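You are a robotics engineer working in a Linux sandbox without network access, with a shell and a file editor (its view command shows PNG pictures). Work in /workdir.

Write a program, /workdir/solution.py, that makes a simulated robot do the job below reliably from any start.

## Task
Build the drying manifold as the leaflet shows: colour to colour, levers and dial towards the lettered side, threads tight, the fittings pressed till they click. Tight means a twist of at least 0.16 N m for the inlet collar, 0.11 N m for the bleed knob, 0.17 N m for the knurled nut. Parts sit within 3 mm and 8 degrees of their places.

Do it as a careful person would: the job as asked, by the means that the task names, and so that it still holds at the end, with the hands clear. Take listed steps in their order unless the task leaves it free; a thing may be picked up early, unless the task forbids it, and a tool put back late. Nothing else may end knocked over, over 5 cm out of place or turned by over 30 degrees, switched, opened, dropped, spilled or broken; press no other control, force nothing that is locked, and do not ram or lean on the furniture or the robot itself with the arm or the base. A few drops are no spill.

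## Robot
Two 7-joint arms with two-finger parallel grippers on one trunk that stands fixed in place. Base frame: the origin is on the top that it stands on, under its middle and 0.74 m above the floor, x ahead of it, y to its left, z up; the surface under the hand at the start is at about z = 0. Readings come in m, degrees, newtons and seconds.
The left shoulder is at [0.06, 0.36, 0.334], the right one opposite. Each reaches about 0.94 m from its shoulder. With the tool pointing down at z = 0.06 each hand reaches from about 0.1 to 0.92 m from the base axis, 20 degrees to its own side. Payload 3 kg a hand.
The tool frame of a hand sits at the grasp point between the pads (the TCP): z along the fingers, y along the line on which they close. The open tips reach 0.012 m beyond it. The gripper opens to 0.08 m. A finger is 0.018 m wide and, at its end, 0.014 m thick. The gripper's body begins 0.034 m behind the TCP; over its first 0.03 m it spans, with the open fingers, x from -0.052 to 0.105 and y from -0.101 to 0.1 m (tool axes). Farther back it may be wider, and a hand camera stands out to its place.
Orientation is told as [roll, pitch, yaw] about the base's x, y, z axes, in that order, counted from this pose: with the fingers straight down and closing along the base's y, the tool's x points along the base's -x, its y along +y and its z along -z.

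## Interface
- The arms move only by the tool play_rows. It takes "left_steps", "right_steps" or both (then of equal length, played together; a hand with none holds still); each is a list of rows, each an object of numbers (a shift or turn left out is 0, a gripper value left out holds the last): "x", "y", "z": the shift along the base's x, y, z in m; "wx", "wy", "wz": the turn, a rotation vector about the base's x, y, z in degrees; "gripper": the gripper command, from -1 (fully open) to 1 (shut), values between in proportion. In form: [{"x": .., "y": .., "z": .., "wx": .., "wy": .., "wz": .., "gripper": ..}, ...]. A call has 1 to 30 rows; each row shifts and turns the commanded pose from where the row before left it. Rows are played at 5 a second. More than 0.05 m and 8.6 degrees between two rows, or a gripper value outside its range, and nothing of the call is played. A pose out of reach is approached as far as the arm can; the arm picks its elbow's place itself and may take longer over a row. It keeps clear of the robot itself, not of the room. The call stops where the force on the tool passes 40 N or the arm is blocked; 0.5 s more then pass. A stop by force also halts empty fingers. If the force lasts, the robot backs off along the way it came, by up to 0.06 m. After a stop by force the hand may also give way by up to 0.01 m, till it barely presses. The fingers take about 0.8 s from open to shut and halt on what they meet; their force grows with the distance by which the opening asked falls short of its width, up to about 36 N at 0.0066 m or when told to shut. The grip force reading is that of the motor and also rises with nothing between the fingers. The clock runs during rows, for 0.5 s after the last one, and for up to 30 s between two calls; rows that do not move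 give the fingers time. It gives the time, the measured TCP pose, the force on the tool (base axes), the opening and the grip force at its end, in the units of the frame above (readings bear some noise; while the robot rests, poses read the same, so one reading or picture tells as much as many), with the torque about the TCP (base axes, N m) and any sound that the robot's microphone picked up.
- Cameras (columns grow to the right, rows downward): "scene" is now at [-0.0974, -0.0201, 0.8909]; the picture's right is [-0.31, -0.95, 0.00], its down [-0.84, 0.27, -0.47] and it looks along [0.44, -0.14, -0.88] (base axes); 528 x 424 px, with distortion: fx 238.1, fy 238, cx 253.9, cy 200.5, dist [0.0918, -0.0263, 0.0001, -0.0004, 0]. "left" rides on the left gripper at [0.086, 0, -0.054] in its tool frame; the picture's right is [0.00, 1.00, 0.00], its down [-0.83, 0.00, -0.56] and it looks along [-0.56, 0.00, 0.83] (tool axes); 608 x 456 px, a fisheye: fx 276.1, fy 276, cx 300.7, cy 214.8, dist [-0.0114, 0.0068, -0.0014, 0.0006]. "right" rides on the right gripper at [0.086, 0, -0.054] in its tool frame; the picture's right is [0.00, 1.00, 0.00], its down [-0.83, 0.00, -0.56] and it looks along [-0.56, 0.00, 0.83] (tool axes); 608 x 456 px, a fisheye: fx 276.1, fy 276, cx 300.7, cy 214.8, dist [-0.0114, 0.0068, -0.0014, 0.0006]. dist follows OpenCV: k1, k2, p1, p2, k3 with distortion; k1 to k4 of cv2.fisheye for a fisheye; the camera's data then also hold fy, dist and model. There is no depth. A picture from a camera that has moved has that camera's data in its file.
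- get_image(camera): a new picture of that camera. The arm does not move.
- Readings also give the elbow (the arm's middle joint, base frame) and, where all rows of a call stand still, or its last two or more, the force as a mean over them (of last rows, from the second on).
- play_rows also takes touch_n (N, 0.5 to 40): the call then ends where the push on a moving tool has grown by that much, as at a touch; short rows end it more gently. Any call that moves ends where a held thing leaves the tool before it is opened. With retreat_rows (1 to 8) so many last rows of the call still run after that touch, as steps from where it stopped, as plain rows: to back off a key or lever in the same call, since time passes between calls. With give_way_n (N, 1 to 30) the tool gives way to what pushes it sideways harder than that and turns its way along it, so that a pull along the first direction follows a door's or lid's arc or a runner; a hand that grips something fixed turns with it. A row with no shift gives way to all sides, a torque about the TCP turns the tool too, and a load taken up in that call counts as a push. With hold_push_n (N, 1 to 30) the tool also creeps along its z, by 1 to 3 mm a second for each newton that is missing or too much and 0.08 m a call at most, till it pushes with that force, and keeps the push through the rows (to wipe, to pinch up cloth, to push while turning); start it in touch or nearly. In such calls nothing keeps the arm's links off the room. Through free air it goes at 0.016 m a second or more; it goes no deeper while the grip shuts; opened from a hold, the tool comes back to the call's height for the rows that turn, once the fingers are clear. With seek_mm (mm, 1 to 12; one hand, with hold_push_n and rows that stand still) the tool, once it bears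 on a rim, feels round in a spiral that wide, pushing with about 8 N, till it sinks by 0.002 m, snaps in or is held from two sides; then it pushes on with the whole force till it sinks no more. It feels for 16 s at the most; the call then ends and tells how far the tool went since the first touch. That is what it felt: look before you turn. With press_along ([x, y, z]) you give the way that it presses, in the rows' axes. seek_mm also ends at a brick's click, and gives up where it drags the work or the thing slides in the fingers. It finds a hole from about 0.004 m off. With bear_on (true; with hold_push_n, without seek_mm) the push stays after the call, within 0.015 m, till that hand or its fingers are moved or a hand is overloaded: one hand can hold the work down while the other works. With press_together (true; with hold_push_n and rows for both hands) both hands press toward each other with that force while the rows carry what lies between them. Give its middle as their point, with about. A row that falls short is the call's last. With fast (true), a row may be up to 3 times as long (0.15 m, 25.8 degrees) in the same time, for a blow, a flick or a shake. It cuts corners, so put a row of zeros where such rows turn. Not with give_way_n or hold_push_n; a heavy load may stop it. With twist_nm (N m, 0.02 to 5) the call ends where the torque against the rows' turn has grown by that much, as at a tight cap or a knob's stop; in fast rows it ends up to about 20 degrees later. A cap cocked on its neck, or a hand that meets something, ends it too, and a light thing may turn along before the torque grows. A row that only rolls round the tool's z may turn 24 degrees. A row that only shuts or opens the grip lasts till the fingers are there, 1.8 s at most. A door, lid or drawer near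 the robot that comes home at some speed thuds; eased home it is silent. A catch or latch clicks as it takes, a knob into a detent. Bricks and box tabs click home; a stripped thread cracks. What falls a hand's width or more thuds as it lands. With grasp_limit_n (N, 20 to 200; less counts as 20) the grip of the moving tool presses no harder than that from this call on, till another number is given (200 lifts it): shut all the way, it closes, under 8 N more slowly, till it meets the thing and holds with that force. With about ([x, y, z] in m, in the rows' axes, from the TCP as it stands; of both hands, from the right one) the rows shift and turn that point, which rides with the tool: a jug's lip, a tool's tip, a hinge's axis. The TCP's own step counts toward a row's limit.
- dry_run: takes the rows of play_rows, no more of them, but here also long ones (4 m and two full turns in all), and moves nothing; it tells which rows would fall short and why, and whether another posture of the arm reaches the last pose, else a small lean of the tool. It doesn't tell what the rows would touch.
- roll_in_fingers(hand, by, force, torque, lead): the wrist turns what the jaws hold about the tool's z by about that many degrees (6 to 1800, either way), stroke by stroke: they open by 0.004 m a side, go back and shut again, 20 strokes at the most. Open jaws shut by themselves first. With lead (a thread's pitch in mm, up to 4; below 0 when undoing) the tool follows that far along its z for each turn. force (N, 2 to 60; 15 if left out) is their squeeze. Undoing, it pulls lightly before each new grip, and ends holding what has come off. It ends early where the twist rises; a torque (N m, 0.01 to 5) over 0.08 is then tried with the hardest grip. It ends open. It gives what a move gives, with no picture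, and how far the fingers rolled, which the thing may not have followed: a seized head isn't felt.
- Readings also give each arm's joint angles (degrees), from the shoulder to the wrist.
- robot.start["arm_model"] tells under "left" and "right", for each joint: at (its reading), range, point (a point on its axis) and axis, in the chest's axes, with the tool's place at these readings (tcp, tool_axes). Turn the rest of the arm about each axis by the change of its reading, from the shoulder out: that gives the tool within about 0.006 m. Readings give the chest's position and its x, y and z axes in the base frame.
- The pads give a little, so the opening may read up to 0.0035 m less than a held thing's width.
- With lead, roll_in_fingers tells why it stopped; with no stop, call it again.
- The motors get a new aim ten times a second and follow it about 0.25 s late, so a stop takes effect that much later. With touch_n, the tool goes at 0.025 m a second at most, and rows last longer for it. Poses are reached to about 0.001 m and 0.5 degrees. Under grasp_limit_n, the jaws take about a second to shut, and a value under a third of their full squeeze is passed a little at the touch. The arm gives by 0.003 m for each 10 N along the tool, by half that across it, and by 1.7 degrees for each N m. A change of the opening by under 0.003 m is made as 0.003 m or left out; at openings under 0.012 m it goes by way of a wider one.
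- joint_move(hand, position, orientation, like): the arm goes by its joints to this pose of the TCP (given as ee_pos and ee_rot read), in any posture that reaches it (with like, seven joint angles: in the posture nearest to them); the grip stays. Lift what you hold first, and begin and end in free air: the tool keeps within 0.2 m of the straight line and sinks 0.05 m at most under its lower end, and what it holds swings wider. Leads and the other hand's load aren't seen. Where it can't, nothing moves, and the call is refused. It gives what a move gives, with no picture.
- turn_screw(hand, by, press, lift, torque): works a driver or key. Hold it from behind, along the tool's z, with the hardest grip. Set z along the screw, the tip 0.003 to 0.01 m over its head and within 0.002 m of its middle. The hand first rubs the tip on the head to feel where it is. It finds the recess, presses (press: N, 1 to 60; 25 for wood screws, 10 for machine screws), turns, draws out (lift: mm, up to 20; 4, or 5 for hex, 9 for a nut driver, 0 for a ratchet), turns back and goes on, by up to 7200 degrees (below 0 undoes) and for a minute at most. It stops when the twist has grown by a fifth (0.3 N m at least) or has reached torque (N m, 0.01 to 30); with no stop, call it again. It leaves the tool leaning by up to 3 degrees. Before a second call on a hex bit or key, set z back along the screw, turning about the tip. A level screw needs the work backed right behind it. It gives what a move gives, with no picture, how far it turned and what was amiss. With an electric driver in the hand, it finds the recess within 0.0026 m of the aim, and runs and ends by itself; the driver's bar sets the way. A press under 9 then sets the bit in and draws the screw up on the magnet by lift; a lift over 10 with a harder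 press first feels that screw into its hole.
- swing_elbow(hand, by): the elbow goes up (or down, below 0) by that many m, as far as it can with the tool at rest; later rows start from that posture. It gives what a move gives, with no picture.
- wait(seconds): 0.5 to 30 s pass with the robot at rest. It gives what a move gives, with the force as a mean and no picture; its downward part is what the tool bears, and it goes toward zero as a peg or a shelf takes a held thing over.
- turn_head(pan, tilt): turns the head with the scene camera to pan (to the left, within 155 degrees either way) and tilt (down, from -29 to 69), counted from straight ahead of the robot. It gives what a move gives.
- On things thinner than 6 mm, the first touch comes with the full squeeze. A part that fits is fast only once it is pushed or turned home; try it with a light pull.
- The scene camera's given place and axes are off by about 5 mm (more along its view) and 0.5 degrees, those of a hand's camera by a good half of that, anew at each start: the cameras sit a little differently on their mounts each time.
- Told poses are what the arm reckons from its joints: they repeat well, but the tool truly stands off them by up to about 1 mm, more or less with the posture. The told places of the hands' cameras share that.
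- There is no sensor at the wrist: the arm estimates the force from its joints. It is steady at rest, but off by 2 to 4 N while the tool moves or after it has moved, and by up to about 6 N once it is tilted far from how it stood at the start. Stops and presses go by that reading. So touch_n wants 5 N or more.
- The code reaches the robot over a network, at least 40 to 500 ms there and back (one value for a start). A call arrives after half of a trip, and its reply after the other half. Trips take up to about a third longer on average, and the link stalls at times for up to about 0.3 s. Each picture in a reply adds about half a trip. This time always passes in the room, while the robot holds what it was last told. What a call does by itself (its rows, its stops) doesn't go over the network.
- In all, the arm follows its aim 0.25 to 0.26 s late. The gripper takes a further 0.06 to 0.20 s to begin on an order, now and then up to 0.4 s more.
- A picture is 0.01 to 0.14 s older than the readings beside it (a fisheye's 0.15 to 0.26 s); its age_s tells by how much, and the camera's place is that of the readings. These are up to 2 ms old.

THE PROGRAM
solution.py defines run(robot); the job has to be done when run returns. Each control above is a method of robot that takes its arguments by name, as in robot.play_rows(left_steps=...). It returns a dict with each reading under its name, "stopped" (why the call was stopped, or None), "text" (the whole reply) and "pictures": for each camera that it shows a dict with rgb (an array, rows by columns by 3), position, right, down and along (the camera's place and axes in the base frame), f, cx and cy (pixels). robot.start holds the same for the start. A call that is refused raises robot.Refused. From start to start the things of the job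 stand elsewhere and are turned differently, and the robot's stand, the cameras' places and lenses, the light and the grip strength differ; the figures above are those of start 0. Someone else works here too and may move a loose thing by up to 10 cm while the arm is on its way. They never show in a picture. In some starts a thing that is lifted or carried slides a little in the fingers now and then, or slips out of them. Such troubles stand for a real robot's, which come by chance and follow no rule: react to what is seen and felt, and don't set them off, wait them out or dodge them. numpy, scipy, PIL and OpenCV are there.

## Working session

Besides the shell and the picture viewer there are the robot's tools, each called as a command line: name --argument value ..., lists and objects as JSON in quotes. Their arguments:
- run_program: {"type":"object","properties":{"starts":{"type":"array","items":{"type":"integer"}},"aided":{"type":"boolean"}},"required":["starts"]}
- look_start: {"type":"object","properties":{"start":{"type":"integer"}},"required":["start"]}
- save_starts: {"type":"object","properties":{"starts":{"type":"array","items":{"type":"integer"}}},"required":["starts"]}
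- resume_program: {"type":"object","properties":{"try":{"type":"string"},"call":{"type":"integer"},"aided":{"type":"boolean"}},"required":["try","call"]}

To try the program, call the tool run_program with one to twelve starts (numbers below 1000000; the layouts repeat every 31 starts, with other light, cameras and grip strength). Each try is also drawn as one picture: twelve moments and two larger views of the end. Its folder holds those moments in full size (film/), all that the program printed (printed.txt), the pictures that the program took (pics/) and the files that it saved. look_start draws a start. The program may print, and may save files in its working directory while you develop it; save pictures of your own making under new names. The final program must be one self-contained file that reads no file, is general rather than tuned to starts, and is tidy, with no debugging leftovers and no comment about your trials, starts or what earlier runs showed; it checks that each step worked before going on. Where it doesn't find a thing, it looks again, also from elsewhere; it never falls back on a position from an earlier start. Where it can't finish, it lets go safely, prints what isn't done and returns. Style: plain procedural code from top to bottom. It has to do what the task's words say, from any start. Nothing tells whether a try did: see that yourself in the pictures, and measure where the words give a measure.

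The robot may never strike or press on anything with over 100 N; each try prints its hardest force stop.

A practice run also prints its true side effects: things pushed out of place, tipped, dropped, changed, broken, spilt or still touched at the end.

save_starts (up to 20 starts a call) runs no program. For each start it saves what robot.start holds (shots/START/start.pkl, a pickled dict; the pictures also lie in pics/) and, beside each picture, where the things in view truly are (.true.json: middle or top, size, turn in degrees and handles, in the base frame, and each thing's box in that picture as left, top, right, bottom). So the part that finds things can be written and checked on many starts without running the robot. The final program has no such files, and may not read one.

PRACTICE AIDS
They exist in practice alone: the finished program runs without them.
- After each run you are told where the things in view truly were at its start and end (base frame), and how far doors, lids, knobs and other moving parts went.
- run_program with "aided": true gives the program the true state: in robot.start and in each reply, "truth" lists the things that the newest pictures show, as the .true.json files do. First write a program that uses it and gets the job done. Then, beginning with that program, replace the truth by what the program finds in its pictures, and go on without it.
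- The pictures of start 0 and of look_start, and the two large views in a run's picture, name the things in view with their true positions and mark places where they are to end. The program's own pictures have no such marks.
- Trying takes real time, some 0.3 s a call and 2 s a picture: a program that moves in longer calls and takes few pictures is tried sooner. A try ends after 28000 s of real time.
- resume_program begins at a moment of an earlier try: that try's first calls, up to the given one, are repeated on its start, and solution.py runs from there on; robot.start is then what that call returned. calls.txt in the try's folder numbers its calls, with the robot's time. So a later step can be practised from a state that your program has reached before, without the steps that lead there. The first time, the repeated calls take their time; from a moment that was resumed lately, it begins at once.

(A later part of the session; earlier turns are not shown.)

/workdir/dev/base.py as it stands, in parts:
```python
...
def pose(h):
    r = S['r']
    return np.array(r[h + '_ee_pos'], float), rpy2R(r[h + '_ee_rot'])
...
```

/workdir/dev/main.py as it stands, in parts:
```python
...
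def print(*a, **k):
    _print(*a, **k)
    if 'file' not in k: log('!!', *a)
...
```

```bash
cd /workdir && cat dev/parts/70_work.py
```

```text
# ---------------------------------------------------------------- handling

def gripping(hand, across):
    return -4 * MM < width(hand) - across < 2 * MM


def carry(hand, goal, onward=()):
    travel(hand, goal, None, onward)
    require(gripping(hand, held_by(hand)['width']), 'it left the fingers')


def pick(hand, part, grip):
    """Takes a resting part, after a last look from just above it, and lifts it."""
    shape, goal = SHAPES[part['kind']], part['pose'] @ grip['pose']
    part['tried'].append((hand, goal))
    park(OTHER[hand])
    travel(hand, backed(goal, 0.05), grip['opening'], [goal])
    views, screens = [photograph(hand)], near(surroundings(part), centre(part), 0.12)
    pose = refine(shape, part['pose'], views, screens, (2 * MM, 2 * MM, 1e-6, 1e-3, 1e-3, 3), (5, 3, 2))
    require(likeness(shape, pose, views, screens)[0] > 0.2, 'it is no longer there')
    goal = pose @ grip['pose']
    move(hand, [backed(goal, 0.035)], touch_n=6)
    require(move(hand, [goal], touch_n=6), 'the fingers met something')
    move(hand, [goal], touch_n=6)
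    jaws(hand, 0)
    if not gripping(hand, grip['width']):
        jaws(hand, grip['opening'])
        raise Setback('the fingers did not close on it')
    hold = inverse(tool(hand)) @ pose
    hold[1, 3] = inverse(grip['pose'])[1, 3]
    part.update(hand=hand, hold=hold, width=grip['width'], last=centre(part), rested=pose, pose=None)
    move(hand, [raised(tool(hand), 0.04)])
    require(gripping(hand, grip['width']), 'it left the fingers')


def release(hand, part):
    """Opens the fingers a little and draws the hand back."""
    pose = tool(hand) @ part['hold']
    jaws(hand, min(part['width'] + 9 * MM, 0.08))
    part.update(hand=None, pose=pose)
    move(hand, [backed(tool(hand), 0.05)])


def put_down(hand, part):
    rotation = shift(-part['rested'][:3, 3]) @ part['rested']
    pose = laydown(hand, part, part['hold'], rotation)
    require(pose is not None, 'no place to put it down')
    goal = pose @ inverse(part['hold'])
    carry(hand, raised(goal, 0.04), [goal])
    move(hand, [raised(goal, -MM)], touch_n=5)
    release(hand, part)


def relocate(part):
    """Moves a part into the open."""
    locate(part)
    if not any_taking(part, surroundings(part)):
        for other in in_the_way(part):
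            locate(other)
            shift_aside(other)
    shift_aside(part)


def shift_aside(part):
    taking = any_taking(part, surroundings(part))
    require(taking, 'no hand can get at it')
    pick(taking[0], part, taking[1])
    put_down(taking[0], part)


def regard(part, views, give):
    """Corrects the pose of a part in the fingers, which can slide and turn only between their faces."""
    at = tool(part['hand'])
    pose = at @ part['hold']
    hands = [each for hand in HANDS for each in placed(hand_shape(width(hand)), tool(hand))[:2]]
    axes = frame(pose[:3, 3], pose[:3, 2], cross(at[:3, 1], pose[:3, 2]))
    pose = refine(SHAPES[part['kind']], pose, views, hands, give, (8, 6, 4, 3, 2), axes)
    part['hold'] = inverse(at) @ pose
    return likeness(SHAPES[part['kind']], pose, views, hands)[0]


def hand_over(part):
    """Passes a part that is held by its foot to the other hand, which takes it by its top."""
    giver, taker = part['hand'], OTHER[part['hand']]
    found = meeting(giver, part, part['hold'])
    require(found, 'the hands cannot meet')
    give, grip = found
    carry(giver, give, [backed(give, 0.06)])
    take = give @ part['hold'] @ grip['pose']
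    travel(taker, backed(take, 0.12), grip['width'] + 0.012, [take])
    require(move(taker, [backed(take, 0.05)]), 'the hands cannot meet')
    regard(part, [photograph(taker), photograph(giver)], (3 * MM, MM, 3 * MM, 1, 6, 10))
    pose = tool(giver) @ part['hold']
    move(taker, [backed(pose @ grip['pose'], 0.03)])
    require(move(taker, [pose @ grip['pose']], touch_n=8), 'the hands cannot meet')
    move(taker, [pose @ grip['pose']], touch_n=8)
    hold = inverse(tool(taker)) @ pose
    jaws(taker, 0)
    if not gripping(taker, grip['width']):
        jaws(taker, grip['width'] + 0.012)
        move(taker, [backed(take, 0.12)])
        raise Setback('the other hand did not close on it')
    jaws(giver, part['width'] + 0.012)
    hold[1, 3] = 0
    part.update(hand=taker, hold=hold, width=grip['width'], rested=np.eye(4))
    move(giver, [backed(tool(giver), 0.06)])
    park(giver)


# ---------------------------------------------------------------- mounting

# How far above its seat (mm) each part meets the rim, and how far where it rests once it has gone in.
ENTRIES = {'filter': (24, 0), 'collar': (26, 6), 'eye': (21, 0), 'nut': (17, 8), 'knob': (12, 9)}
PUSH_FIT = (13, 5)
# Each thread's pitch (mm) and the twist (N m) that it is given.
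THREADS = {'collar': (2, 0.3), 'nut': (1, 0.3), 'knob': (1.4, 0.25)}


def rise(part):
    """How far the held part's foot is above its seat."""
    return (tool(part['hand']) @ part['hold'])[2, 3] - seat_of(part)[2, 3]


def enter(part):
    """Lowers the held part into its place, feeling for it where it lands on the rim."""
    hand, kind = part['hand'], part['kind']
    rim, rest = np.array(ENTRIES.get(kind, PUSH_FIT)) * MM
    spin = seating(hand, part, part['hold'])
    require(spin is not None, 'its seat is out of reach')
    for reach in (4, 6, 8):
        part['hold'] = squared(kind, part['hold'])
        goal = seat_of(part) @ turn(UP, spin) @ inverse(part['hold'])
        carry(hand, raised(goal, 0.105 - seat_of(part)[2, 3]), [goal])
        views = [photograph(hand)]
        sight_block(views, surroundings()[len(fixtures()):] + placed(SHAPES[kind], tool(hand) @ part['hold']))
        regard(part, views, (0.3 * MM, 0.1 * MM, 0.5 * MM, 0.1, 0.5, 10))
        part['hold'] = squared(kind, part['hold'])
        goal = seat_of(part) @ turn(UP, spin) @ inverse(part['hold'])
        for height in (0.012, 0.005):
            move(hand, [raised(goal, rim + height)], touch_n=6)
        move(hand, [raised(goal, -2 * MM)], touch_n=6)
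        if rise(part) > rest + 2 * MM or kind in THREADS:
            play(hand, still(10), hold_push_n=8, seek_mm=reach)
        if rise(part) < rest + 3 * MM:
            return
    raise Setback('it did not go in')


def screw(part):
    """Turns a threaded part till it is tight."""
    hand = part['hand']
    pitch, twist = THREADS[part['kind']]
    for _ in range(60 if part['kind'] == 'nut' else 3):
        by = 60 if part['kind'] == 'nut' else 1800
        start = tool(hand)
        if command('roll_in_fingers', hand=hand, by=by, force=20, torque=twist, lead=pitch)['stopped']:
            return
        if part['kind'] == 'nut':
            move(hand, [shift(tool(hand)[:3, 3] - start[:3, 3]) @ start])
    raise Setback('it did not get tight')


def mount(part):
    locate(part)
    chosen = plan(part)
    if not chosen:
        relocate(part)
        locate(part)
        chosen = plan(part)
    require(chosen, 'no hand can get at it')
    pick(chosen[0], part, chosen[1])
    if not straight(chosen[1]):
        hand_over(part)
    enter(part)
    hand = part['hand']
    if part['kind'] in THREADS:
        screw(part)
    elif part['kind'] not in ENTRIES:
        play(hand, still(10), hold_push_n=28)
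    release(hand, part)
    part.update(pose=seat_of(part), mounted=True)


def recover():
    """After a setback: puts down what a hand still holds and takes the hands away."""
    for hand in HANDS:
        part = held_by(hand)
        if part and not gripping(hand, part['width']):
            part.update(hand=None, last=tool(hand)[:3, 3] * (1, 1, 0) + UP * 0.02)
    for hand in sorted(HANDS, key=lambda hand: held_by(hand) is not None):
        if held_by(hand):
            put_down(hand, held_by(hand))
        else:
            move(hand, [backed(tool(hand), 0.03)])
        park(hand)


def persist(name, action, *arguments):
    """Tries a step till it works, a few times at most, and tells whether it did."""
    for _ in range(4):
        try:
            action(*arguments)
            return True
        except (Setback, state['robot'].Refused) as trouble:
            print(f'{name}: {trouble}')
        try:
            recover()
        except (Setback, state['robot'].Refused) as trouble:
            print(f'{name}: {trouble}')
    return False


def kit():
    """The parts in the leaflet's order, each with its seat in the block's frame; x points to the lettered side."""
    steps = [('filter', BACK_ROW, BORE, -16), ('collar', BACK_ROW, BORE, 0), ('eye', BACK_ROW, np.mean(STUDS), 0)]
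    steps += [('nut', BACK_ROW, y, 4) for y in STUDS]
    steps += [('knob', BACK_ROW, KNOB_HOLE, -12), ('gauge', BACK_ROW, GAUGE_HOLE, -13)]
    steps += [('stopper', PORT_ROW, y, -13) for colour, y in PORTS if colour == 'black']
    steps += [(f'{colour} {name}', PORT_ROW, y, z) for name, z in (('valve', -13), ('tail', 22))
              for colour, y in PORTS if colour != 'black']
    return [dict(kind=kind, seat=shift(np.array(place) * MM) @ turn(UP, 180), pose=None, last=None, hand=None,
                 mounted=False, tried=[]) for kind, *place in steps]


def run(robot):
    state.update(robot=robot, reading=robot.start)
    read_arms(robot.start)
    world['parts'] = kit()
    if persist('survey', survey):
        for part in world['parts']:
            if part['pose'] is not None and not in_its_turn(part, part['pose'], easy_to_take):
                persist(part['kind'], relocate, part)
        for part in world['parts']:
            persist(part['kind'], mount, part)
    recover()
    print('Not done:', [part['kind'] for part in world['parts'] if not part['mounted']])
```

```bash
cd /workdir && clean() { grep -v dry_run $1 | sed -E "s/, \"(left|right) joints allow a turn about the tool's z of\": [^}]*//g; s/\"(left|right) joints allow a turn about the tool's z of\": [^}]*//g" | cut -c1-230; }; clean runs/014_start9/log.txt | wc; clean runs/014_start9/log.txt | grep -v "^  block" | sed -n 1,400p | cut -c1-200 | grep -v "roll_in_fingers" | head -330
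```

```text
    366    6078   35260
== mount 0 filter call 145 t 79 real 269
 confirm pic19 n2 0.51 at [478.9  25.4  30. ] tilt 0 err [0.9 0.4 0. ] true tilt 0
 pick filter left top w36 o50 cost 0.0 lean 0
  picked pic20 w35.0
  regard before at [433.8 -66.9 126.4] tilt 0 err [-2.2  0.1  0.4] true tilt 0
  regard after pic21 0.34 at [433.7 -66.9 125.8] tilt 0 err [-2.3  0.1 -0.2] true tilt 0
   #169 play_rows l  {'stopped': "stopped in row 1 (left hand): the force on the tool changed by as much as was asked; the commanded pose now lies on the row's line, as far along as the tool got"} p[4
   #170 play_rows l {'hold_push_n': 8, 'seek_mm': 4} {'stopped': 'stopped in row 10 (left hand): it sank and bears again, or is held from two sides; the commanded pose is now the measured one'} p[432.
  entered rise -0.2
  release rise -0.2
== mount 1 collar call 172 t 221 real 309
 confirm pic23 n2 0.74 at [473.4 105.4  34. ] tilt 0 err [ 0.4  0.4 -0. ] true tilt 0
 pick collar left top w34 o48 cost 0.0 lean 0
  picked pic24 w33.0
  regard before at [433.8 -67.  130. ] tilt 0 err [ 0.8 -0.   0. ] true tilt 1
  regard after pic25 0.46 at [433.8 -67.  129.7] tilt 0 err [ 0.8  0.  -0.3] true tilt 1
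   #195 play_rows l  {'stopped': "stopped in row 1 (left hand): the force on the tool changed by as much as was asked; the commanded pose now lies on the row's line, as far along as the tool got"} p[4
   #196 play_rows l {'hold_push_n': 8, 'seek_mm': 4} {} p[432.5 -62.9 101.2] f[-10.0, -9.4, 9.4] w33.0
  entered rise 5.1
  release rise -0.4
== mount 2 eye call 200 t 377 real 503
 confirm pic27 n2 0.77 at [ 271. -154.   37.] tilt 0 err [0. 1. 0.] true tilt 0 yaw 148 true -32.0
 pick eye left top w16 o30 cost 0.0 lean 0
  picked pic28 w15.6
  regard before at [ 433.1 -172.7  133.3] tilt 0 err [ 0.1  0.3 -0.7] true tilt 1 yaw 180 true 0.0
  regard after pic29 0.54 at [ 433.1 -172.8  133.3] tilt 0 err [ 0.1  0.2 -0.7] true tilt 1 yaw -180 true 0.0
   #221 play_rows l  {'stopped': "stopped in row 2 (left hand): the force on the tool changed by as much as was asked; the commanded pose now lies on the row's line, as far along as the tool got"} p[ 
  entered rise -0.3
  release rise -0.3
== mount 3 nut call 223 t 420 real 538
 confirm pic31 n2 0.76 at [ 141.6 -194.7    9.6] tilt 0 err [ 0.6  1.3 -0.4] true tilt 0
== relocate 3 nut call 254 t 430 real 555
 confirm pic33 n2 0.76 at [ 141.6 -194.6    9.6] tilt 0 err [ 0.6  1.4 -0.4] true tilt 0
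 pick nut left top w25 o39 cost 1.3 lean 15
  picked pic34 w23.5
   #320 play_rows l  {'stopped': "stopped in row 3 (left hand): the force on the tool changed by as much as was asked; the commanded pose now lies on the row's line, as far along as the tool got"} p[2
  release rise -44.0
 confirm pic36 n2 0.74 at [234.7  -0.1  18.6] tilt 0 err [-0.3 -0.1 -0.4] true tilt 0
 pick nut left top w25 o39 cost 0.0 lean 0
  picked pic37 w23.5
  regard before at [ 433.8 -119.1  114.4] tilt 0 err [-0.2  0.9  0.4] true tilt 0
  regard after pic38 0.72 at [ 433.8 -119.2  114.4] tilt 0 err [-0.2  0.8  0.4] true tilt 0
   #358 play_rows l  {'stopped': "stopped in row 1 (left hand): the force on the tool changed by as much as was asked; the commanded pose now lies on the row's line, as far along as the tool got"} p[ 
   #359 play_rows l {'hold_push_n': 8, 'seek_mm': 4} {'stopped': 'stopped in row 10 (left hand): it sank and bears again, or is held from two sides; the commanded pose is now the measured one'} p[ 433
  entered rise 8.1
  release rise 11.9
== mount 4 nut call 434 t 978 real 1121
 confirm pic40 n2 0.81 at [ 224.6 -251.8   18.6] tilt 0 err [ 0.6  0.2 -0.4] true tilt 0
 pick nut left top w25 o39 cost 0.0 lean 0
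  picked pic41 w24.1
  regard before at [ 434.2 -203.   113.8] tilt 0 err [ 0.2  1.  -0.2] true tilt 0
  regard after pic42 0.73 at [ 434.2 -203.1  113.8] tilt 0 err [ 0.2  0.9 -0.2] true tilt 0
   #458 play_rows l  {'stopped': "stopped in row 1 (left hand): the force on the tool changed by as much as was asked; the commanded pose now lies on the row's line, as far along as the tool got"} p[ 
   #459 play_rows l {'hold_push_n': 8, 'seek_mm': 4} {'stopped': 'stopped in row 10 (left hand): it sank and bears again, or is held from two sides; the commanded pose is now the measured one'} p[ 433
  entered rise 7.9
  release rise 6.6
== mount 5 knob call 520 t 1544 real 1719
 confirm pic44 n2 0.80 at [ 483.9 -451.6   22. ] tilt 0 err [-0.1 -0.6  0. ] true tilt 0
 pick knob right top w26 o40 cost 0.0 lean 0
  picked pic45 w24.8
  regard before at [ 434.8 -293.4  118.1] tilt 0 err [-1.2 -0.4  0.1] true tilt 0
  regard after pic46 0.12 at [ 434.7 -293.4  118. ] tilt 0 err [-1.3 -0.4 -0. ] true tilt 0
   #543 play_rows r  {'stopped': "stopped in row 1 (right hand): the force on the tool changed by as much as was asked; the commanded pose now lies on the row's line, as far along as the tool got"} p[
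   #544 play_rows r {'hold_push_n': 8, 'seek_mm': 4} {'stopped': 'stopped in row 10 (right hand): it sank and bears again, or is held from two sides; the commanded pose is now the measured one'} p[ 43
  entered rise 9.3
  release rise 0.2
== mount 6 gauge call 549 t 1768 real 1897
 confirm pic48 n2 0.67 at [ 391.5 -416.4   44.4] tilt 0 err [-0.5 -0.4 -0.6] true tilt 0 yaw 177 true -180.0
 pick gauge right top w18 o32 cost 0.0 lean 0
  picked pic49 w17.7
  regard before at [ 432.6 -247.6  137.4] tilt 0 err [-0.4 -0.6 -0.6] true tilt 0 yaw -180 true -180.0
  regard after pic50 0.21 at [ 432.6 -247.6  137.4] tilt 0 err [-0.4 -0.6 -0.6] true tilt 0 yaw 180 true -180.0
   #570 play_rows r  {'stopped': "stopped in row 1 (right hand): the force on the tool changed by as much as was asked; the commanded pose now lies on the row's line, as far along as the tool got"} p[
   #571 play_rows r {'hold_push_n': 8, 'seek_mm': 4} {'stopped': 'stopped in row 10 (right hand): it sank and bears again, or is held from two sides; the commanded pose is now the measured one'} p[ 43
  entered rise 1.2
   #572 play_rows r {'hold_push_n': 28} {} p[ 431.  -247.3   91.1] f[-9.1, -2.2, 27.2] w17.7
  release rise -0.4
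== mount 7 stopper call 574 t 1810 real 1937
 confirm pic52 n2 0.84 at [212.8  72.2  18.9] tilt 90 err [-0.2 -0.8 -0.1] true tilt 90
== relocate 7 stopper call 582 t 1820 real 1945
 confirm pic54 n2 0.80 at [212.7  72.2  18.9] tilt 90 err [-0.3 -0.8 -0.1] true tilt 90
 pick stopper right foot w12 o26 cost 0.0 lean 0
  picked pic55 w10.5
   #603 play_rows r  {'stopped': "stopped in row 3 (right hand): the force on the tool changed by as much as was asked; the commanded pose now lies on the row's line, as far along as the tool got"} p[
  release rise -17.2
 confirm pic57 n2 0.79 at [235.7   0.4  18.9] tilt 90 err [-0.3 -0.6 -0.1] true tilt 90
 pick stopper right foot w12 o26 cost 0.0 lean 0
  picked pic58 w10.5
  regard before at [380.2  10.1 225.5] tilt 45 err [ 0.2  0.1 -0.5] true tilt 44
  regard after pic60 0.55 at [379.9   9.9 225.7] tilt 47 err [-0.1 -0.1 -0.3] true tilt 44
  handed w19.0
  regard before at [ 364.7 -145.9  119.5] tilt 0 err [-0.3  0.1 -0.5] true tilt 2
  regard after pic61 0.31 at [ 364.7 -145.9  119.3] tilt 0 err [-0.3  0.1 -0.7] true tilt 2
   #649 play_rows l  {'stopped': "stopped in row 2 (left hand): the force on the tool changed by as much as was asked; the commanded pose now lies on the row's line, as far along as the tool got"} p[ 
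  entered rise 0.9
   #650 play_rows l {'hold_push_n': 28} {} p[ 365.3 -145.8   62.6] f[-7.3, 10.5, 27.1] w19.0
  release rise -0.7
== mount 8 stopper call 652 t 1940 real 2046
 confirm pic63 n2 0.62 at [392.1  64.9  26. ] tilt 0 err [ 0.1  0.9 -0. ] true tilt 0
 pick stopper left top w20 o34 cost 0.0 lean 0
  picked pic64 w19.0
  regard before at [ 366.5 -240.7  119. ] tilt 0 err [-1.5 -0.7 -0. ] true tilt 0
  regard after pic65 0.23 at [ 366.5 -240.7  119. ] tilt 0 err [-1.5 -0.7  0. ] true tilt 0
   #674 play_rows l  {'stopped': "stopped in row 1 (left hand): the force on the tool changed by as much as was asked; the commanded pose now lies on the row's line, as far along as the tool got"} p[ 
   #675 play_rows l {'hold_push_n': 8, 'seek_mm': 4} {'stopped': 'stopped in row 10 (left hand): it sank and bears again, or is held from two sides; the commanded pose is now the measured one'} p[ 364
  entered rise 1.3
   #676 play_rows l {'hold_push_n': 28} {} p[ 363.7 -241.5   63.4] f[-6.9, 11.6, 26.4] w19.0
  release rise -0.0
== mount 9 red valve call 678 t 1994 real 2081
 confirm pic67 n2 0.68 at [278.1 -75.9  17.5] tilt 90 err [1.1 1.1 0.5] true tilt 90
 pick red valve left foot w12 o26 cost 0.0 lean 0
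  picked pic68 w10.5
  regard before at [383.9 -19.2 231.7] tilt 45 err [-0.1 -0.2  0.7] true tilt 45
  regard after pic70 0.43 at [383.7 -17.8 231.1] tilt 48 err [-0.3  1.2  0.1] true tilt 45
  handed w19.4
  regard before at [361.3 -49.4 129.5] tilt 0 err [-0.7 -0.4 -0.5] true tilt 1 yaw -180 true -176.0
  regard after pic71 0.41 at [361.3 -49.4 129.2] tilt 0 err [-0.7 -0.4 -0.8] true tilt 1 yaw -176 true -176.0
   #712 play_rows r  {'stopped': "stopped in row 1 (right hand): the force on the tool changed by as much as was asked; the commanded pose now lies on the row's line, as far along as the tool got"} p[
   #713 play_rows r {'hold_push_n': 8, 'seek_mm': 4} {'stopped': 'stopped in row 10 (right hand): it sank and bears again, or is held from two sides; the commanded pose is now the measured one'} p[364
  entered rise 3.9
   #714 play_rows r {'hold_push_n': 28} {} p[364.3 -49.7  76.7] f[-5.4, -3.1, 25.7] w19.4
  release rise -0.9
== mount 10 blue valve call 716 t 2076 real 2148
 confirm pic73 n2 0.56 at [388.5 117.   36. ] tilt 0 err [ 0.5  1.  -0. ] true tilt 0 yaw -176 true -180.0
 pick blue valve left top w20 o34 cost 0.0 lean 0
  picked pic74 w19.4
  regard before at [360.7 -98.3 129.3] tilt 0 err [-0.3  0.7  0.3] true tilt 1 yaw -180 true 178.0
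  regard after pic75 0.35 at [360.7 -98.3 129.1] tilt 0 err [-0.3  0.7  0.1] true tilt 1 yaw 174 true 178.0
   #739 play_rows l  {'stopped': "stopped in row 1 (left hand): the force on the tool changed by as much as was asked; the commanded pose now lies on the row's line, as far along as the tool got"} p[3
   #740 play_rows l {'hold_push_n': 8, 'seek_mm': 4} {'stopped': 'stopped in row 10 (left hand): it sank and bears again, or is held from two sides; the commanded pose is now the measured one'} p[362.
  entered rise 3.8
   #741 play_rows l {'hold_push_n': 28} {} p[363.5 -96.6  78.6] f[-3.4, 3.8, 25.3] w19.4
  release rise -0.2
== mount 11 yellow valve call 743 t 2141 real 2209
 confirm pic77 n2 0.74 at [229.  157.3   8.5] tilt 90 err [-1.   0.3  0.5] true tilt 90
== relocate 11 yellow valve call 780 t 2161 real 2241
 confirm pic79 n2 0.75 at [228.9 155.5   8.5] tilt 90 err [-1.1 -1.5  0.5] true tilt 90
 pick yellow valve right any w48 o62 cost 4.3 lean 15
   #795 play_rows r  {'stopped': "stopped in row 1 (right hand): the force on the tool changed by as much as was asked; the commanded pose now lies on the row's line, as far along as the tool got"} p[
!! yellow valve: the fingers met something
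== mount 11 yellow valve call 799 t 2205 real 2277
 confirm pic82 n2 0.74 at [229.2 155.7   8.5] tilt 90 err [-0.8 -1.3  0.5] true tilt 90
== relocate 11 yellow valve call 805 t 2216 real 2286
 confirm pic84 n2 0.74 at [229.6 155.5   8.5] tilt 90 err [-0.4 -1.5  0.5] true tilt 90
 pick yellow valve right any w48 o62 cost 4.3 lean 15
  picked pic85 w47.3
   #825 play_rows r  {'stopped': "stopped in row 3 (right hand): the force on the tool changed by as much as was asked; the commanded pose now lies on the row's line, as far along as the tool got"} p[
  release rise -17.2
 confirm pic87 n2 0.76 at [234.9  -1.3  17.5] tilt 90 err [-0.1 -1.3  0.5] true tilt 90
 pick yellow valve right foot w12 o26 cost 0.0 lean 0
  picked pic88 w10.5
  regard before at [376.4  18.9 232.2] tilt 45 err [-0.6 -0.1  0.2] true tilt 45
  regard after pic90 0.42 at [376.7  18.2 230.8] tilt 44 err [-0.3 -0.8 -1.2] true tilt 45
  handed w19.4
  regard before at [ 361.7 -192.9  128.6] tilt 0 err [ 0.7  0.1 -1.4] true tilt 1 yaw -180 true -179.0
  regard after pic91 0.36 at [ 361.7 -192.9  128.9] tilt 0 err [ 0.7  0.1 -1.1] true tilt 1 yaw 178 true -179.0
   #871 play_rows l  {'stopped': "stopped in row 1 (left hand): the force on the tool changed by as much as was asked; the commanded pose now lies on the row's line, as far along as the tool got"} p[ 
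   #872 play_rows l {'hold_push_n': 8, 'seek_mm': 4} {'stopped': 'stopped in row 10 (left hand): it sank and bears again, or is held from two sides; the commanded pose is now the measured one'} p[ 365
  entered rise 3.3
   #873 play_rows l {'hold_push_n': 28} {} p[ 365.5 -193.9   75.9] f[-5.4, 11.4, 28.5] w19.4
  release rise -1.7
== mount 12 green valve call 875 t 2338 real 2404
 confirm pic93 n2 0.59 at [ 508.3 -114.2   17. ] tilt 92 err [0.3 0.8 0. ] true tilt 90
== relocate 12 green valve call 899 t 2355 real 2422
 confirm pic95 n2 0.60 at [ 508.3 -114.3   16.9] tilt 92 err [ 0.3  0.7 -0.1] true tilt 90
 confirm pic97 n2 0.73 at [501.5 -78.8  17.4] tilt 90
!! green valve: no hand can get at it
== mount 12 green valve call 957 t 2422 real 2476
 confirm pic99 n2 0.63 at [ 507.8 -115.5   17.2] tilt 91 err [-0.2 -0.5  0.2] true tilt 90
== relocate 12 green valve call 963 t 2431 real 2484
 confirm pic101 n2 0.62 at [ 508.  -115.3   16.7] tilt 91 err [-0.  -0.3 -0.3] true tilt 90
 confirm pic103 n2 0.71 at [501.6 -79.8  17.4] tilt 90
!! green valve: no hand can get at it
== mount 12 green valve call 980 t 2464 real 2510
 confirm pic105 n2 0.63 at [ 507.7 -115.6   17.6] tilt 91 err [-0.3 -0.6  0.6] true tilt 90
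== relocate 12 green valve call 986 t 2474 real 2518
 confirm pic107 n2 0.62 at [ 508.1 -115.2   16.9] tilt 91 err [ 0.1 -0.2 -0.1] true tilt 90
 confirm pic109 n2 0.71 at [501.3 -80.   17.4] tilt 90
!! green valve: no hand can get at it
== mount 12 green valve call 1003 t 2507 real 2542
 confirm pic111 n2 0.62 at [ 508.  -115.2   16.7] tilt 91 err [ 0.  -0.2 -0.3] true tilt 90
== relocate 12 green valve call 1009 t 2516 real 2548
 confirm pic113 n2 0.61 at [ 508.  -115.1   17. ] tilt 90 err [ 0.  -0.1 -0. ] true tilt 90
 confirm pic115 n2 0.70 at [501.4 -79.9  17.4] tilt 90
!! green valve: no hand can get at it
== mount 13 red tail call 1026 t 2549 real 2573
 confirm pic117 n2 0.60 at [ 444.4 -431.7   17.4] tilt 90 err [ 0.4  0.3 -0.6] true tilt 90
== relocate 13 red tail call 1032 t 2558 real 2579
 confirm pic119 n2 0.59 at [ 444.4 -431.5   17.4] tilt 90 err [ 0.4  0.5 -0.6] true tilt 90
 pick red tail right top w12 o21 cost 4.5 lean 15
  picked pic120 w10.2
   #1053 play_rows r  {'stopped': "stopped in row 3 (right hand): the force on the tool changed by as much as was asked; the commanded pose now lies on the row's line, as far along as the tool got"} p
  release rise -53.6
 confirm pic122 n2 0.62 at [234.7  -2.4  17.4] tilt 90 err [-0.3  0.6  0.4] true tilt 90
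 pick red tail right foot w17 o31 cost 0.0 lean 0
  picked pic123 w15.6
  regard before at [380.   11.9 224.4] tilt 45 err [-0.   0.9  1.4] true tilt 45
  regard after pic125 0.42 at [379.5  10.5 223.7] tilt 50 err [-0.5 -0.5  0.7] true tilt 45
  handed w10.5
  regard before at [365.2 -47.8 128.2] tilt 0 err [-0.8  0.2  0.2] true tilt 1
  regard after pic126 0.29 at [365.3 -47.8 128.2] tilt 0 err [-0.7  0.2  0.2] true tilt 1
   #1101 play_rows l  {'stopped': "stopped in row 1 (left hand): the force on the tool changed by as much as was asked; the commanded pose now lies on the row's line, as far along as the tool got"} p[
   #1102 play_rows l {'hold_push_n': 8, 'seek_mm': 4} {'stopped': 'stopped in row 10 (left hand): it sank and bears again, or is held from two sides; the commanded pose is now the measured one'} p[365
  entered rise 1.1
   #1103 play_rows l {'hold_push_n': 28} {} p[365.7 -51.1 111.3] f[-5.3, 5.9, 29.7] w10.5
  release rise -0.2
== mount 14 blue tail call 1105 t 2692 real 2706
 confirm pic128 n2 0.63 at [ 440.1 -363.5   17.4] tilt 90 err [ 0.1  0.5 -0.6] true tilt 90
== relocate 14 blue tail call 1112 t 2706 real 2718
 confirm pic130 n2 0.61 at [ 439.7 -363.    17.4] tilt 90 err [-0.3  1.  -0.6] true tilt 90
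 pick blue tail right top w12 o17 cost 5.7 lean 15
  picked pic131 w10.2
   #1132 play_rows r  {'stopped': "stopped in row 3 (right hand): the force on the tool changed by as much as was asked; the commanded pose now lies on the row's line, as far along as the tool got"} p
  release rise -54.0
 confirm pic133 n2 0.63 at [236.4  -0.2  17. ] tilt 90 err [ 1.4 -0.2 -0. ] true tilt 90
 pick blue tail right foot w17 o31 cost 0.0 lean 0
  picked pic134 w15.6
  regard before at [381.   11.8 224.6] tilt 45 err [0.  1.8 0.6] true tilt 45
  regard after pic136 0.39 at [380.8   9.  224.2] tilt 51 err [-0.2 -1.   0.2] true tilt 45
  handed w10.5
  regard before at [366.3 -97.5 128.1] tilt 0 err [ 0.3 -0.5  0.1] true tilt 1
  regard after pic137 0.18 at [366.3 -97.6 128. ] tilt 0 err [ 0.3 -0.6 -0. ] true tilt 1
   #1167 play_rows l  {'stopped': "stopped in row 2 (left hand): the force on the tool changed by as much as was asked; the commanded pose now lies on the row's line, as far along as the tool got"} p[
  entered rise 1.3
   #1168 play_rows l {'hold_push_n': 28} {} p[366.9 -98.7 111. ] f[-6.3, 2.7, 27.9] w10.5
  release rise -0.2
== mount 15 yellow tail call 1170 t 2823 real 2826
 confirm pic139 n2 0.70 at [501.9 -79.   17.4] tilt 90
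== relocate 15 yellow tail call 1195 t 2842 real 2846
 confirm pic141 n2 0.73 at [501.9 -78.9  17.4] tilt 90
 confirm pic143 n2 0.58 at [ 508.4 -114.3   16.7] tilt 91 err [ 0.4  0.7 -0.3] true tilt 90
!! yellow tail: no hand can get at it
== mount 15 yellow tail call 1254 t 2910 real 2903
 confirm pic145 n2 0.72 at [501.5 -80.1  17.4] tilt 90
== relocate 15 yellow tail call 1260 t 2920 real 2911
 confirm pic147 n2 0.73 at [501.5 -80.2  17.4] tilt 90
 confirm pic149 n2 0.62 at [ 507.8 -115.7   17.1] tilt 91 err [-0.2 -0.7  0.1] true tilt 90
 pick green valve right foot w12 o21 cost 5.4 lean 16
  picked pic150 w10.5
  release rise -16.5
 pick yellow tail right any w19 o33 cost 5.6 lean 15
  picked pic151 w15.6
   #1301 play_rows r  {'stopped': "stopped in row 3 (right hand): the force on the tool changed by as much as was asked; the commanded pose now lies on the row's line, as far along as the tool got"} p
  release rise -53.8
 confirm pic153 n2 0.73 at [237.8 -61.1  17.4] tilt 90
 pick yellow tail right foot w17 o31 cost 0.0 lean 0
  picked pic154 w15.6
  regard before at [380.   11.8 224. ] tilt 45
  regard after pic156 0.44 at [379.7  11.2 223.8] tilt 49
  handed w10.5
  regard before at [ 367.2 -193.3  128.3] tilt 0
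  regard after pic157 0.26 at [ 367.2 -193.3  128.2] tilt 0
   #1359 play_rows l  {'stopped': "stopped in row 3 (left hand): the force on the tool changed by as much as was asked; the commanded pose now lies on the row's line, as far along as the tool got"} p[
  entered rise 0.7
   #1360 play_rows l {'hold_push_n': 28} {} p[ 366.4 -195.1  110.7] f[-6.6, 6.7, 28.2] w10.5
  release rise -0.7
== mount 16 green tail call 1362 t 3083 real 3050
 confirm pic159 n2 0.72 at [ 504.4 -400.7   17.4] tilt 90
== relocate 16 green tail call 1369 t 3097 real 3059
 confirm pic161 n2 0.69 at [ 504.1 -400.4   17.4] tilt 90
 pick green tail right any w47 o61 cost 3.0 lean 0
  picked pic162 w45.2
   #1389 play_rows r  {'stopped': "stopped in row 3 (right hand): the force on the tool changed by as much as was asked; the commanded pose now lies on the row's line, as far along as the tool got"} p
  release rise -54.0
 confirm pic164 n2 0.72 at [231.9 -63.7  17.4] tilt 90
 pick green tail right foot w17 o31 cost 0.0 lean 0
  picked pic165 w15.6
  regard before at [379.4  11.5 224.6] tilt 45
  regard after pic167 0.41 at [379.    9.4 223.9] tilt 51
  handed w10.2
  regard before at [ 367.1 -288.2  128.1] tilt 0
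  regard after pic168 0.18 at [ 367.1 -288.2  128. ] tilt 0
  entered rise -2.2
   #1446 play_rows l {'hold_push_n': 28} {} p[ 366.1 -291.    77.5] f[-5.2, -1.1, 25.3] w10.2
  release rise -34.7
!! Not done: ['green valve']
== end call 1452 t 3226 real 3176
```

```bash
cd /workdir && cat > dev/lg.py <<'E'
import sys,re
out=[];dr=0
for l in open(sys.argv[1]):
    l=l.rstrip()
    if 'dry_run' in l: dr+=1; continue
    if dr: out.append(f'   ({dr} dry)'); dr=0
    l=re.sub(r",? ?\"(left|right) joints allow a turn about the tool's z of\": (\[[^\]]*\]|'[^']*'|\"[^\"]*\")",'',l)
    l=re.sub(r"; the commanded pose[^'\"]*(row's line[^'\"]*)?",'',l)
    l=l.replace("the force on the tool changed by as much as was asked","touch").replace("it sank and bears again, or is held from two sides","sank").replace("stopped in row","row").replace("'stopped': ","").replace('play_rows','pr').replace(" hand)",")")
    out.append(l)
print('\n'.join(out))
E
python dev/lg.py runs/014_start9/log.txt | grep -E "roll_in|hold_push_n': 28|mount [0-9]+ (nut|knob|collar)" | cut -c1-260 | awk 'NR<12 || (NR>36 && NR<48) || NR>66'
```

```text
== mount 1 collar call 172 t 221 real 309
   #197 roll_in_fingers l {'hand': 'left', 'by': 1800, 'force': 20, 'torque': 0.3, 'lead': 2} {'fingers rolled': 1180.0, 'strokes': 7} p[432.8 -57.8  96.5] f[-1.5, 0.8, -1.0] w51.7
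   #198 roll_in_fingers l {'hand': 'left', 'by': 1800, 'force': 20, 'torque': 0.3, 'lead': 2} {'the twist at the wrist rose to the torque asked for', 'fingers rolled': 111.0, 'strokes': 3} p[432.7 -57.8  95.7] f[-1.4, -0.4, 0.7] w50.0
== mount 3 nut call 223 t 420 real 538
   #360 roll_in_fingers l {'hand': 'left', 'by': 60, 'force': 20, 'torque': 0.3, 'lead': 1} {'fingers rolled': 60.0, 'strokes': 1} p[ 434.4 -118.2   83.1] f[-1.3, 1.4, 1.4] w37.7
   #362 roll_in_fingers l {'hand': 'left', 'by': 60, 'force': 20, 'torque': 0.3, 'lead': 1} {'fingers rolled': 60.0, 'strokes': 1} p[ 434.  -117.7   82.4] f[-0.8, 2.6, 0.5] w37.7
   #364 roll_in_fingers l {'hand': 'left', 'by': 60, 'force': 20, 'torque': 0.3, 'lead': 1} {'fingers rolled': 60.0, 'strokes': 1} p[ 434.8 -118.3   83. ] f[-1.1, 2.8, 0.5] w37.7
   #366 roll_in_fingers l {'hand': 'left', 'by': 60, 'force': 20, 'torque': 0.3, 'lead': 1} {'fingers rolled': 60.0, 'strokes': 1} p[ 434.3 -118.1   82.1] f[1.0, 4.0, 0.5] w37.7
   #368 roll_in_fingers l {'hand': 'left', 'by': 60, 'force': 20, 'torque': 0.3, 'lead': 1} {'fingers rolled': 60.0, 'strokes': 1} p[ 434.7 -118.4   82.2] f[-0.7, 2.0, 0.3] w37.7
   #370 roll_in_fingers l {'hand': 'left', 'by': 60, 'force': 20, 'torque': 0.3, 'lead': 1} {'fingers rolled': 60.0, 'strokes': 1} p[ 434.3 -118.2   81.8] f[-1.0, 2.8, 0.0] w37.7
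   #372 roll_in_fingers l {'hand': 'left', 'by': 60, 'force': 20, 'torque': 0.3, 'lead': 1} {'fingers rolled': 60.0, 'strokes': 1} p[ 434.5 -118.2   82.1] f[-0.1, 1.0, 0.5] w37.7
   #424 roll_in_fingers l {'hand': 'left', 'by': 60, 'force': 20, 'torque': 0.3, 'lead': 1} {'fingers rolled': 60.0, 'strokes': 2} p[ 432.3 -120.3   83.3] f[-0.5, -0.9, -0.3] w37.1
   #426 roll_in_fingers l {'hand': 'left', 'by': 60, 'force': 20, 'torque': 0.3, 'lead': 1} {'fingers rolled': 60.0, 'strokes': 2} p[ 432.1 -120.1   84.1] f[-0.3, -0.2, -1.1] w38.1
   #428 roll_in_fingers l {'hand': 'left', 'by': 60, 'force': 20, 'torque': 0.3, 'lead': 1} {'fingers rolled': 60.0, 'strokes': 2} p[ 431.2 -120.5   83.7] f[-1.4, 0.9, 0.5] w37.7
   #430 roll_in_fingers l {'hand': 'left', 'by': 60, 'force': 20, 'torque': 0.3, 'lead': 1} {'fingers rolled': 60.0, 'strokes': 2} p[ 429.6 -121.6   84.7] f[-0.3, 0.7, -0.3] w37.1
   #432 roll_in_fingers l {'hand': 'left', 'by': 60, 'force': 20, 'torque': 0.3, 'lead': 1} {'the jaws are shut, and hold nothing', 'fingers rolled': 0.0, 'strokes': 0} p[ 426.8 -121.3   86.8] f[-1.6, 0.5, 0.6] w0.0
== mount 4 nut call 434 t 978 real 1121
   #460 roll_in_fingers l {'hand': 'left', 'by': 60, 'force': 20, 'torque': 0.3, 'lead': 1} {'fingers rolled': 60.0, 'strokes': 2} p[ 432.8 -203.5   82.7] f[-0.4, 0.9, -1.1] w38.1
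   #462 roll_in_fingers l {'hand': 'left', 'by': 60, 'force': 20, 'torque': 0.3, 'lead': 1} {'fingers rolled': 60.0, 'strokes': 2} p[ 433.  -203.3   82.2] f[-0.9, -0.4, -0.6] w38.4
   #464 roll_in_fingers l {'hand': 'left', 'by': 60, 'force': 20, 'torque': 0.3, 'lead': 1} {'fingers rolled': 60.0, 'strokes': 2} p[ 432.5 -204.    82.8] f[-2.3, 1.2, -0.6] w38.4
   #466 roll_in_fingers l {'hand': 'left', 'by': 60, 'force': 20, 'torque': 0.3, 'lead': 1} {'fingers rolled': 60.0, 'strokes': 2} p[ 432.8 -203.5   81.7] f[-1.5, -0.4, 0.4] w38.4
   #468 roll_in_fingers l {'hand': 'left', 'by': 60, 'force': 20, 'torque': 0.3, 'lead': 1} {'fingers rolled': 60.0, 'strokes': 2} p[ 432.8 -203.2   81.8] f[-2.2, -0.2, -0.8] w38.4
   #508 roll_in_fingers l {'hand': 'left', 'by': 60, 'force': 20, 'torque': 0.3, 'lead': 1} {'fingers rolled': 60.0, 'strokes': 2} p[ 432.3 -203.3   82.7] f[0.0, -0.1, -0.4] w38.1
   #510 roll_in_fingers l {'hand': 'left', 'by': 60, 'force': 20, 'torque': 0.3, 'lead': 1} {'fingers rolled': 60.0, 'strokes': 2} p[ 432.1 -203.4   82.2] f[-2.5, 1.1, 0.0] w38.1
   #512 roll_in_fingers l {'hand': 'left', 'by': 60, 'force': 20, 'torque': 0.3, 'lead': 1} {'fingers rolled': 60.0, 'strokes': 2} p[ 431.7 -204.2   81.7] f[-2.5, 0.8, 0.7] w38.1
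   #514 roll_in_fingers l {'hand': 'left', 'by': 60, 'force': 20, 'torque': 0.3, 'lead': 1} {'fingers rolled': 60.0, 'strokes': 2} p[ 431.3 -204.2   81.8] f[-1.2, 0.2, -1.2] w37.7
   #516 roll_in_fingers l {'hand': 'left', 'by': 60, 'force': 20, 'torque': 0.3, 'lead': 1} {'fingers rolled': 60.0, 'strokes': 2} p[ 431.6 -203.7   82.2] f[-2.1, -0.7, 0.1] w37.7
   #518 roll_in_fingers l {'hand': 'left', 'by': 60, 'force': 20, 'torque': 0.3, 'lead': 1} {'the twist at the wrist rose to the torque asked for', 'fingers rolled': 48.0, 'strokes': 2} p[ 430.4 -204.6   81.5] f[-1.3, -0.5, 0.6] w37.1
== mount 5 knob call 520 t 1544 real 1719
   #545 roll_in_fingers r {'hand': 'right', 'by': 1800, 'force': 20, 'torque': 0.25, 'lead': 1.4} {'fingers rolled': 990.0, 'strokes': 7} p[ 431.6 -295.2   67.8] f[-1.2, -0.2, 0.8] w39.1
   #546 roll_in_fingers r {'hand': 'right', 'by': 1800, 'force': 20, 'torque': 0.25, 'lead': 1.4} {'fingers rolled': 950.0, 'strokes': 6} p[ 430.8 -295.2   63. ] f[0.0, 0.8, 0.5] w39.4
   #547 roll_in_fingers r {'hand': 'right', 'by': 1800, 'force': 20, 'torque': 0.25, 'lead': 1.4} {'the twist at the wrist rose to the torque asked for', 'fingers rolled': 209.0, 'strokes': 5} p[ 430.9 -295.    62.9] f[-1.1, 0.7, 0.9] w39.4
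   #572 pr r {'hold_push_n': 28} {, 'heard': 'snap'} p[ 431.  -247.3   91.1] f[-9.1, -2.2, 27.2] w17.7
   #650 pr l {'hold_push_n': 28} {, 'heard': 'snap'} p[ 365.3 -145.8   62.6] f[-7.3, 10.5, 27.1] w19.0
   #676 pr l {'hold_push_n': 28} {, 'heard': 'snap'} p[ 363.7 -241.5   63.4] f[-6.9, 11.6, 26.4] w19.0
   #714 pr r {'hold_push_n': 28} {, 'heard': 'snap'} p[364.3 -49.7  76.7] f[-5.4, -3.1, 25.7] w19.4
   #741 pr l {'hold_push_n': 28} {, 'heard': 'snap'} p[363.5 -96.6  78.6] f[-3.4, 3.8, 25.3] w19.4
   #873 pr l {'hold_push_n': 28} {, 'heard': 'snap'} p[ 365.5 -193.9   75.9] f[-5.4, 11.4, 28.5] w19.4
   #1103 pr l {'hold_push_n': 28} {, 'heard': 'snap'} p[365.7 -51.1 111.3] f[-5.3, 5.9, 29.7] w10.5
   #1168 pr l {'hold_push_n': 28} {, 'heard': 'snap'} p[366.9 -98.7 111. ] f[-6.3, 2.7, 27.9] w10.5
   #1360 pr l {'hold_push_n': 28} {, 'heard': 'snap'} p[ 366.4 -195.1  110.7] f[-6.6, 6.7, 28.2] w10.5
   #1446 pr l {'hold_push_n': 28} {} p[ 366.1 -291.    77.5] f[-5.2, -1.1, 25.3] w10.2
```

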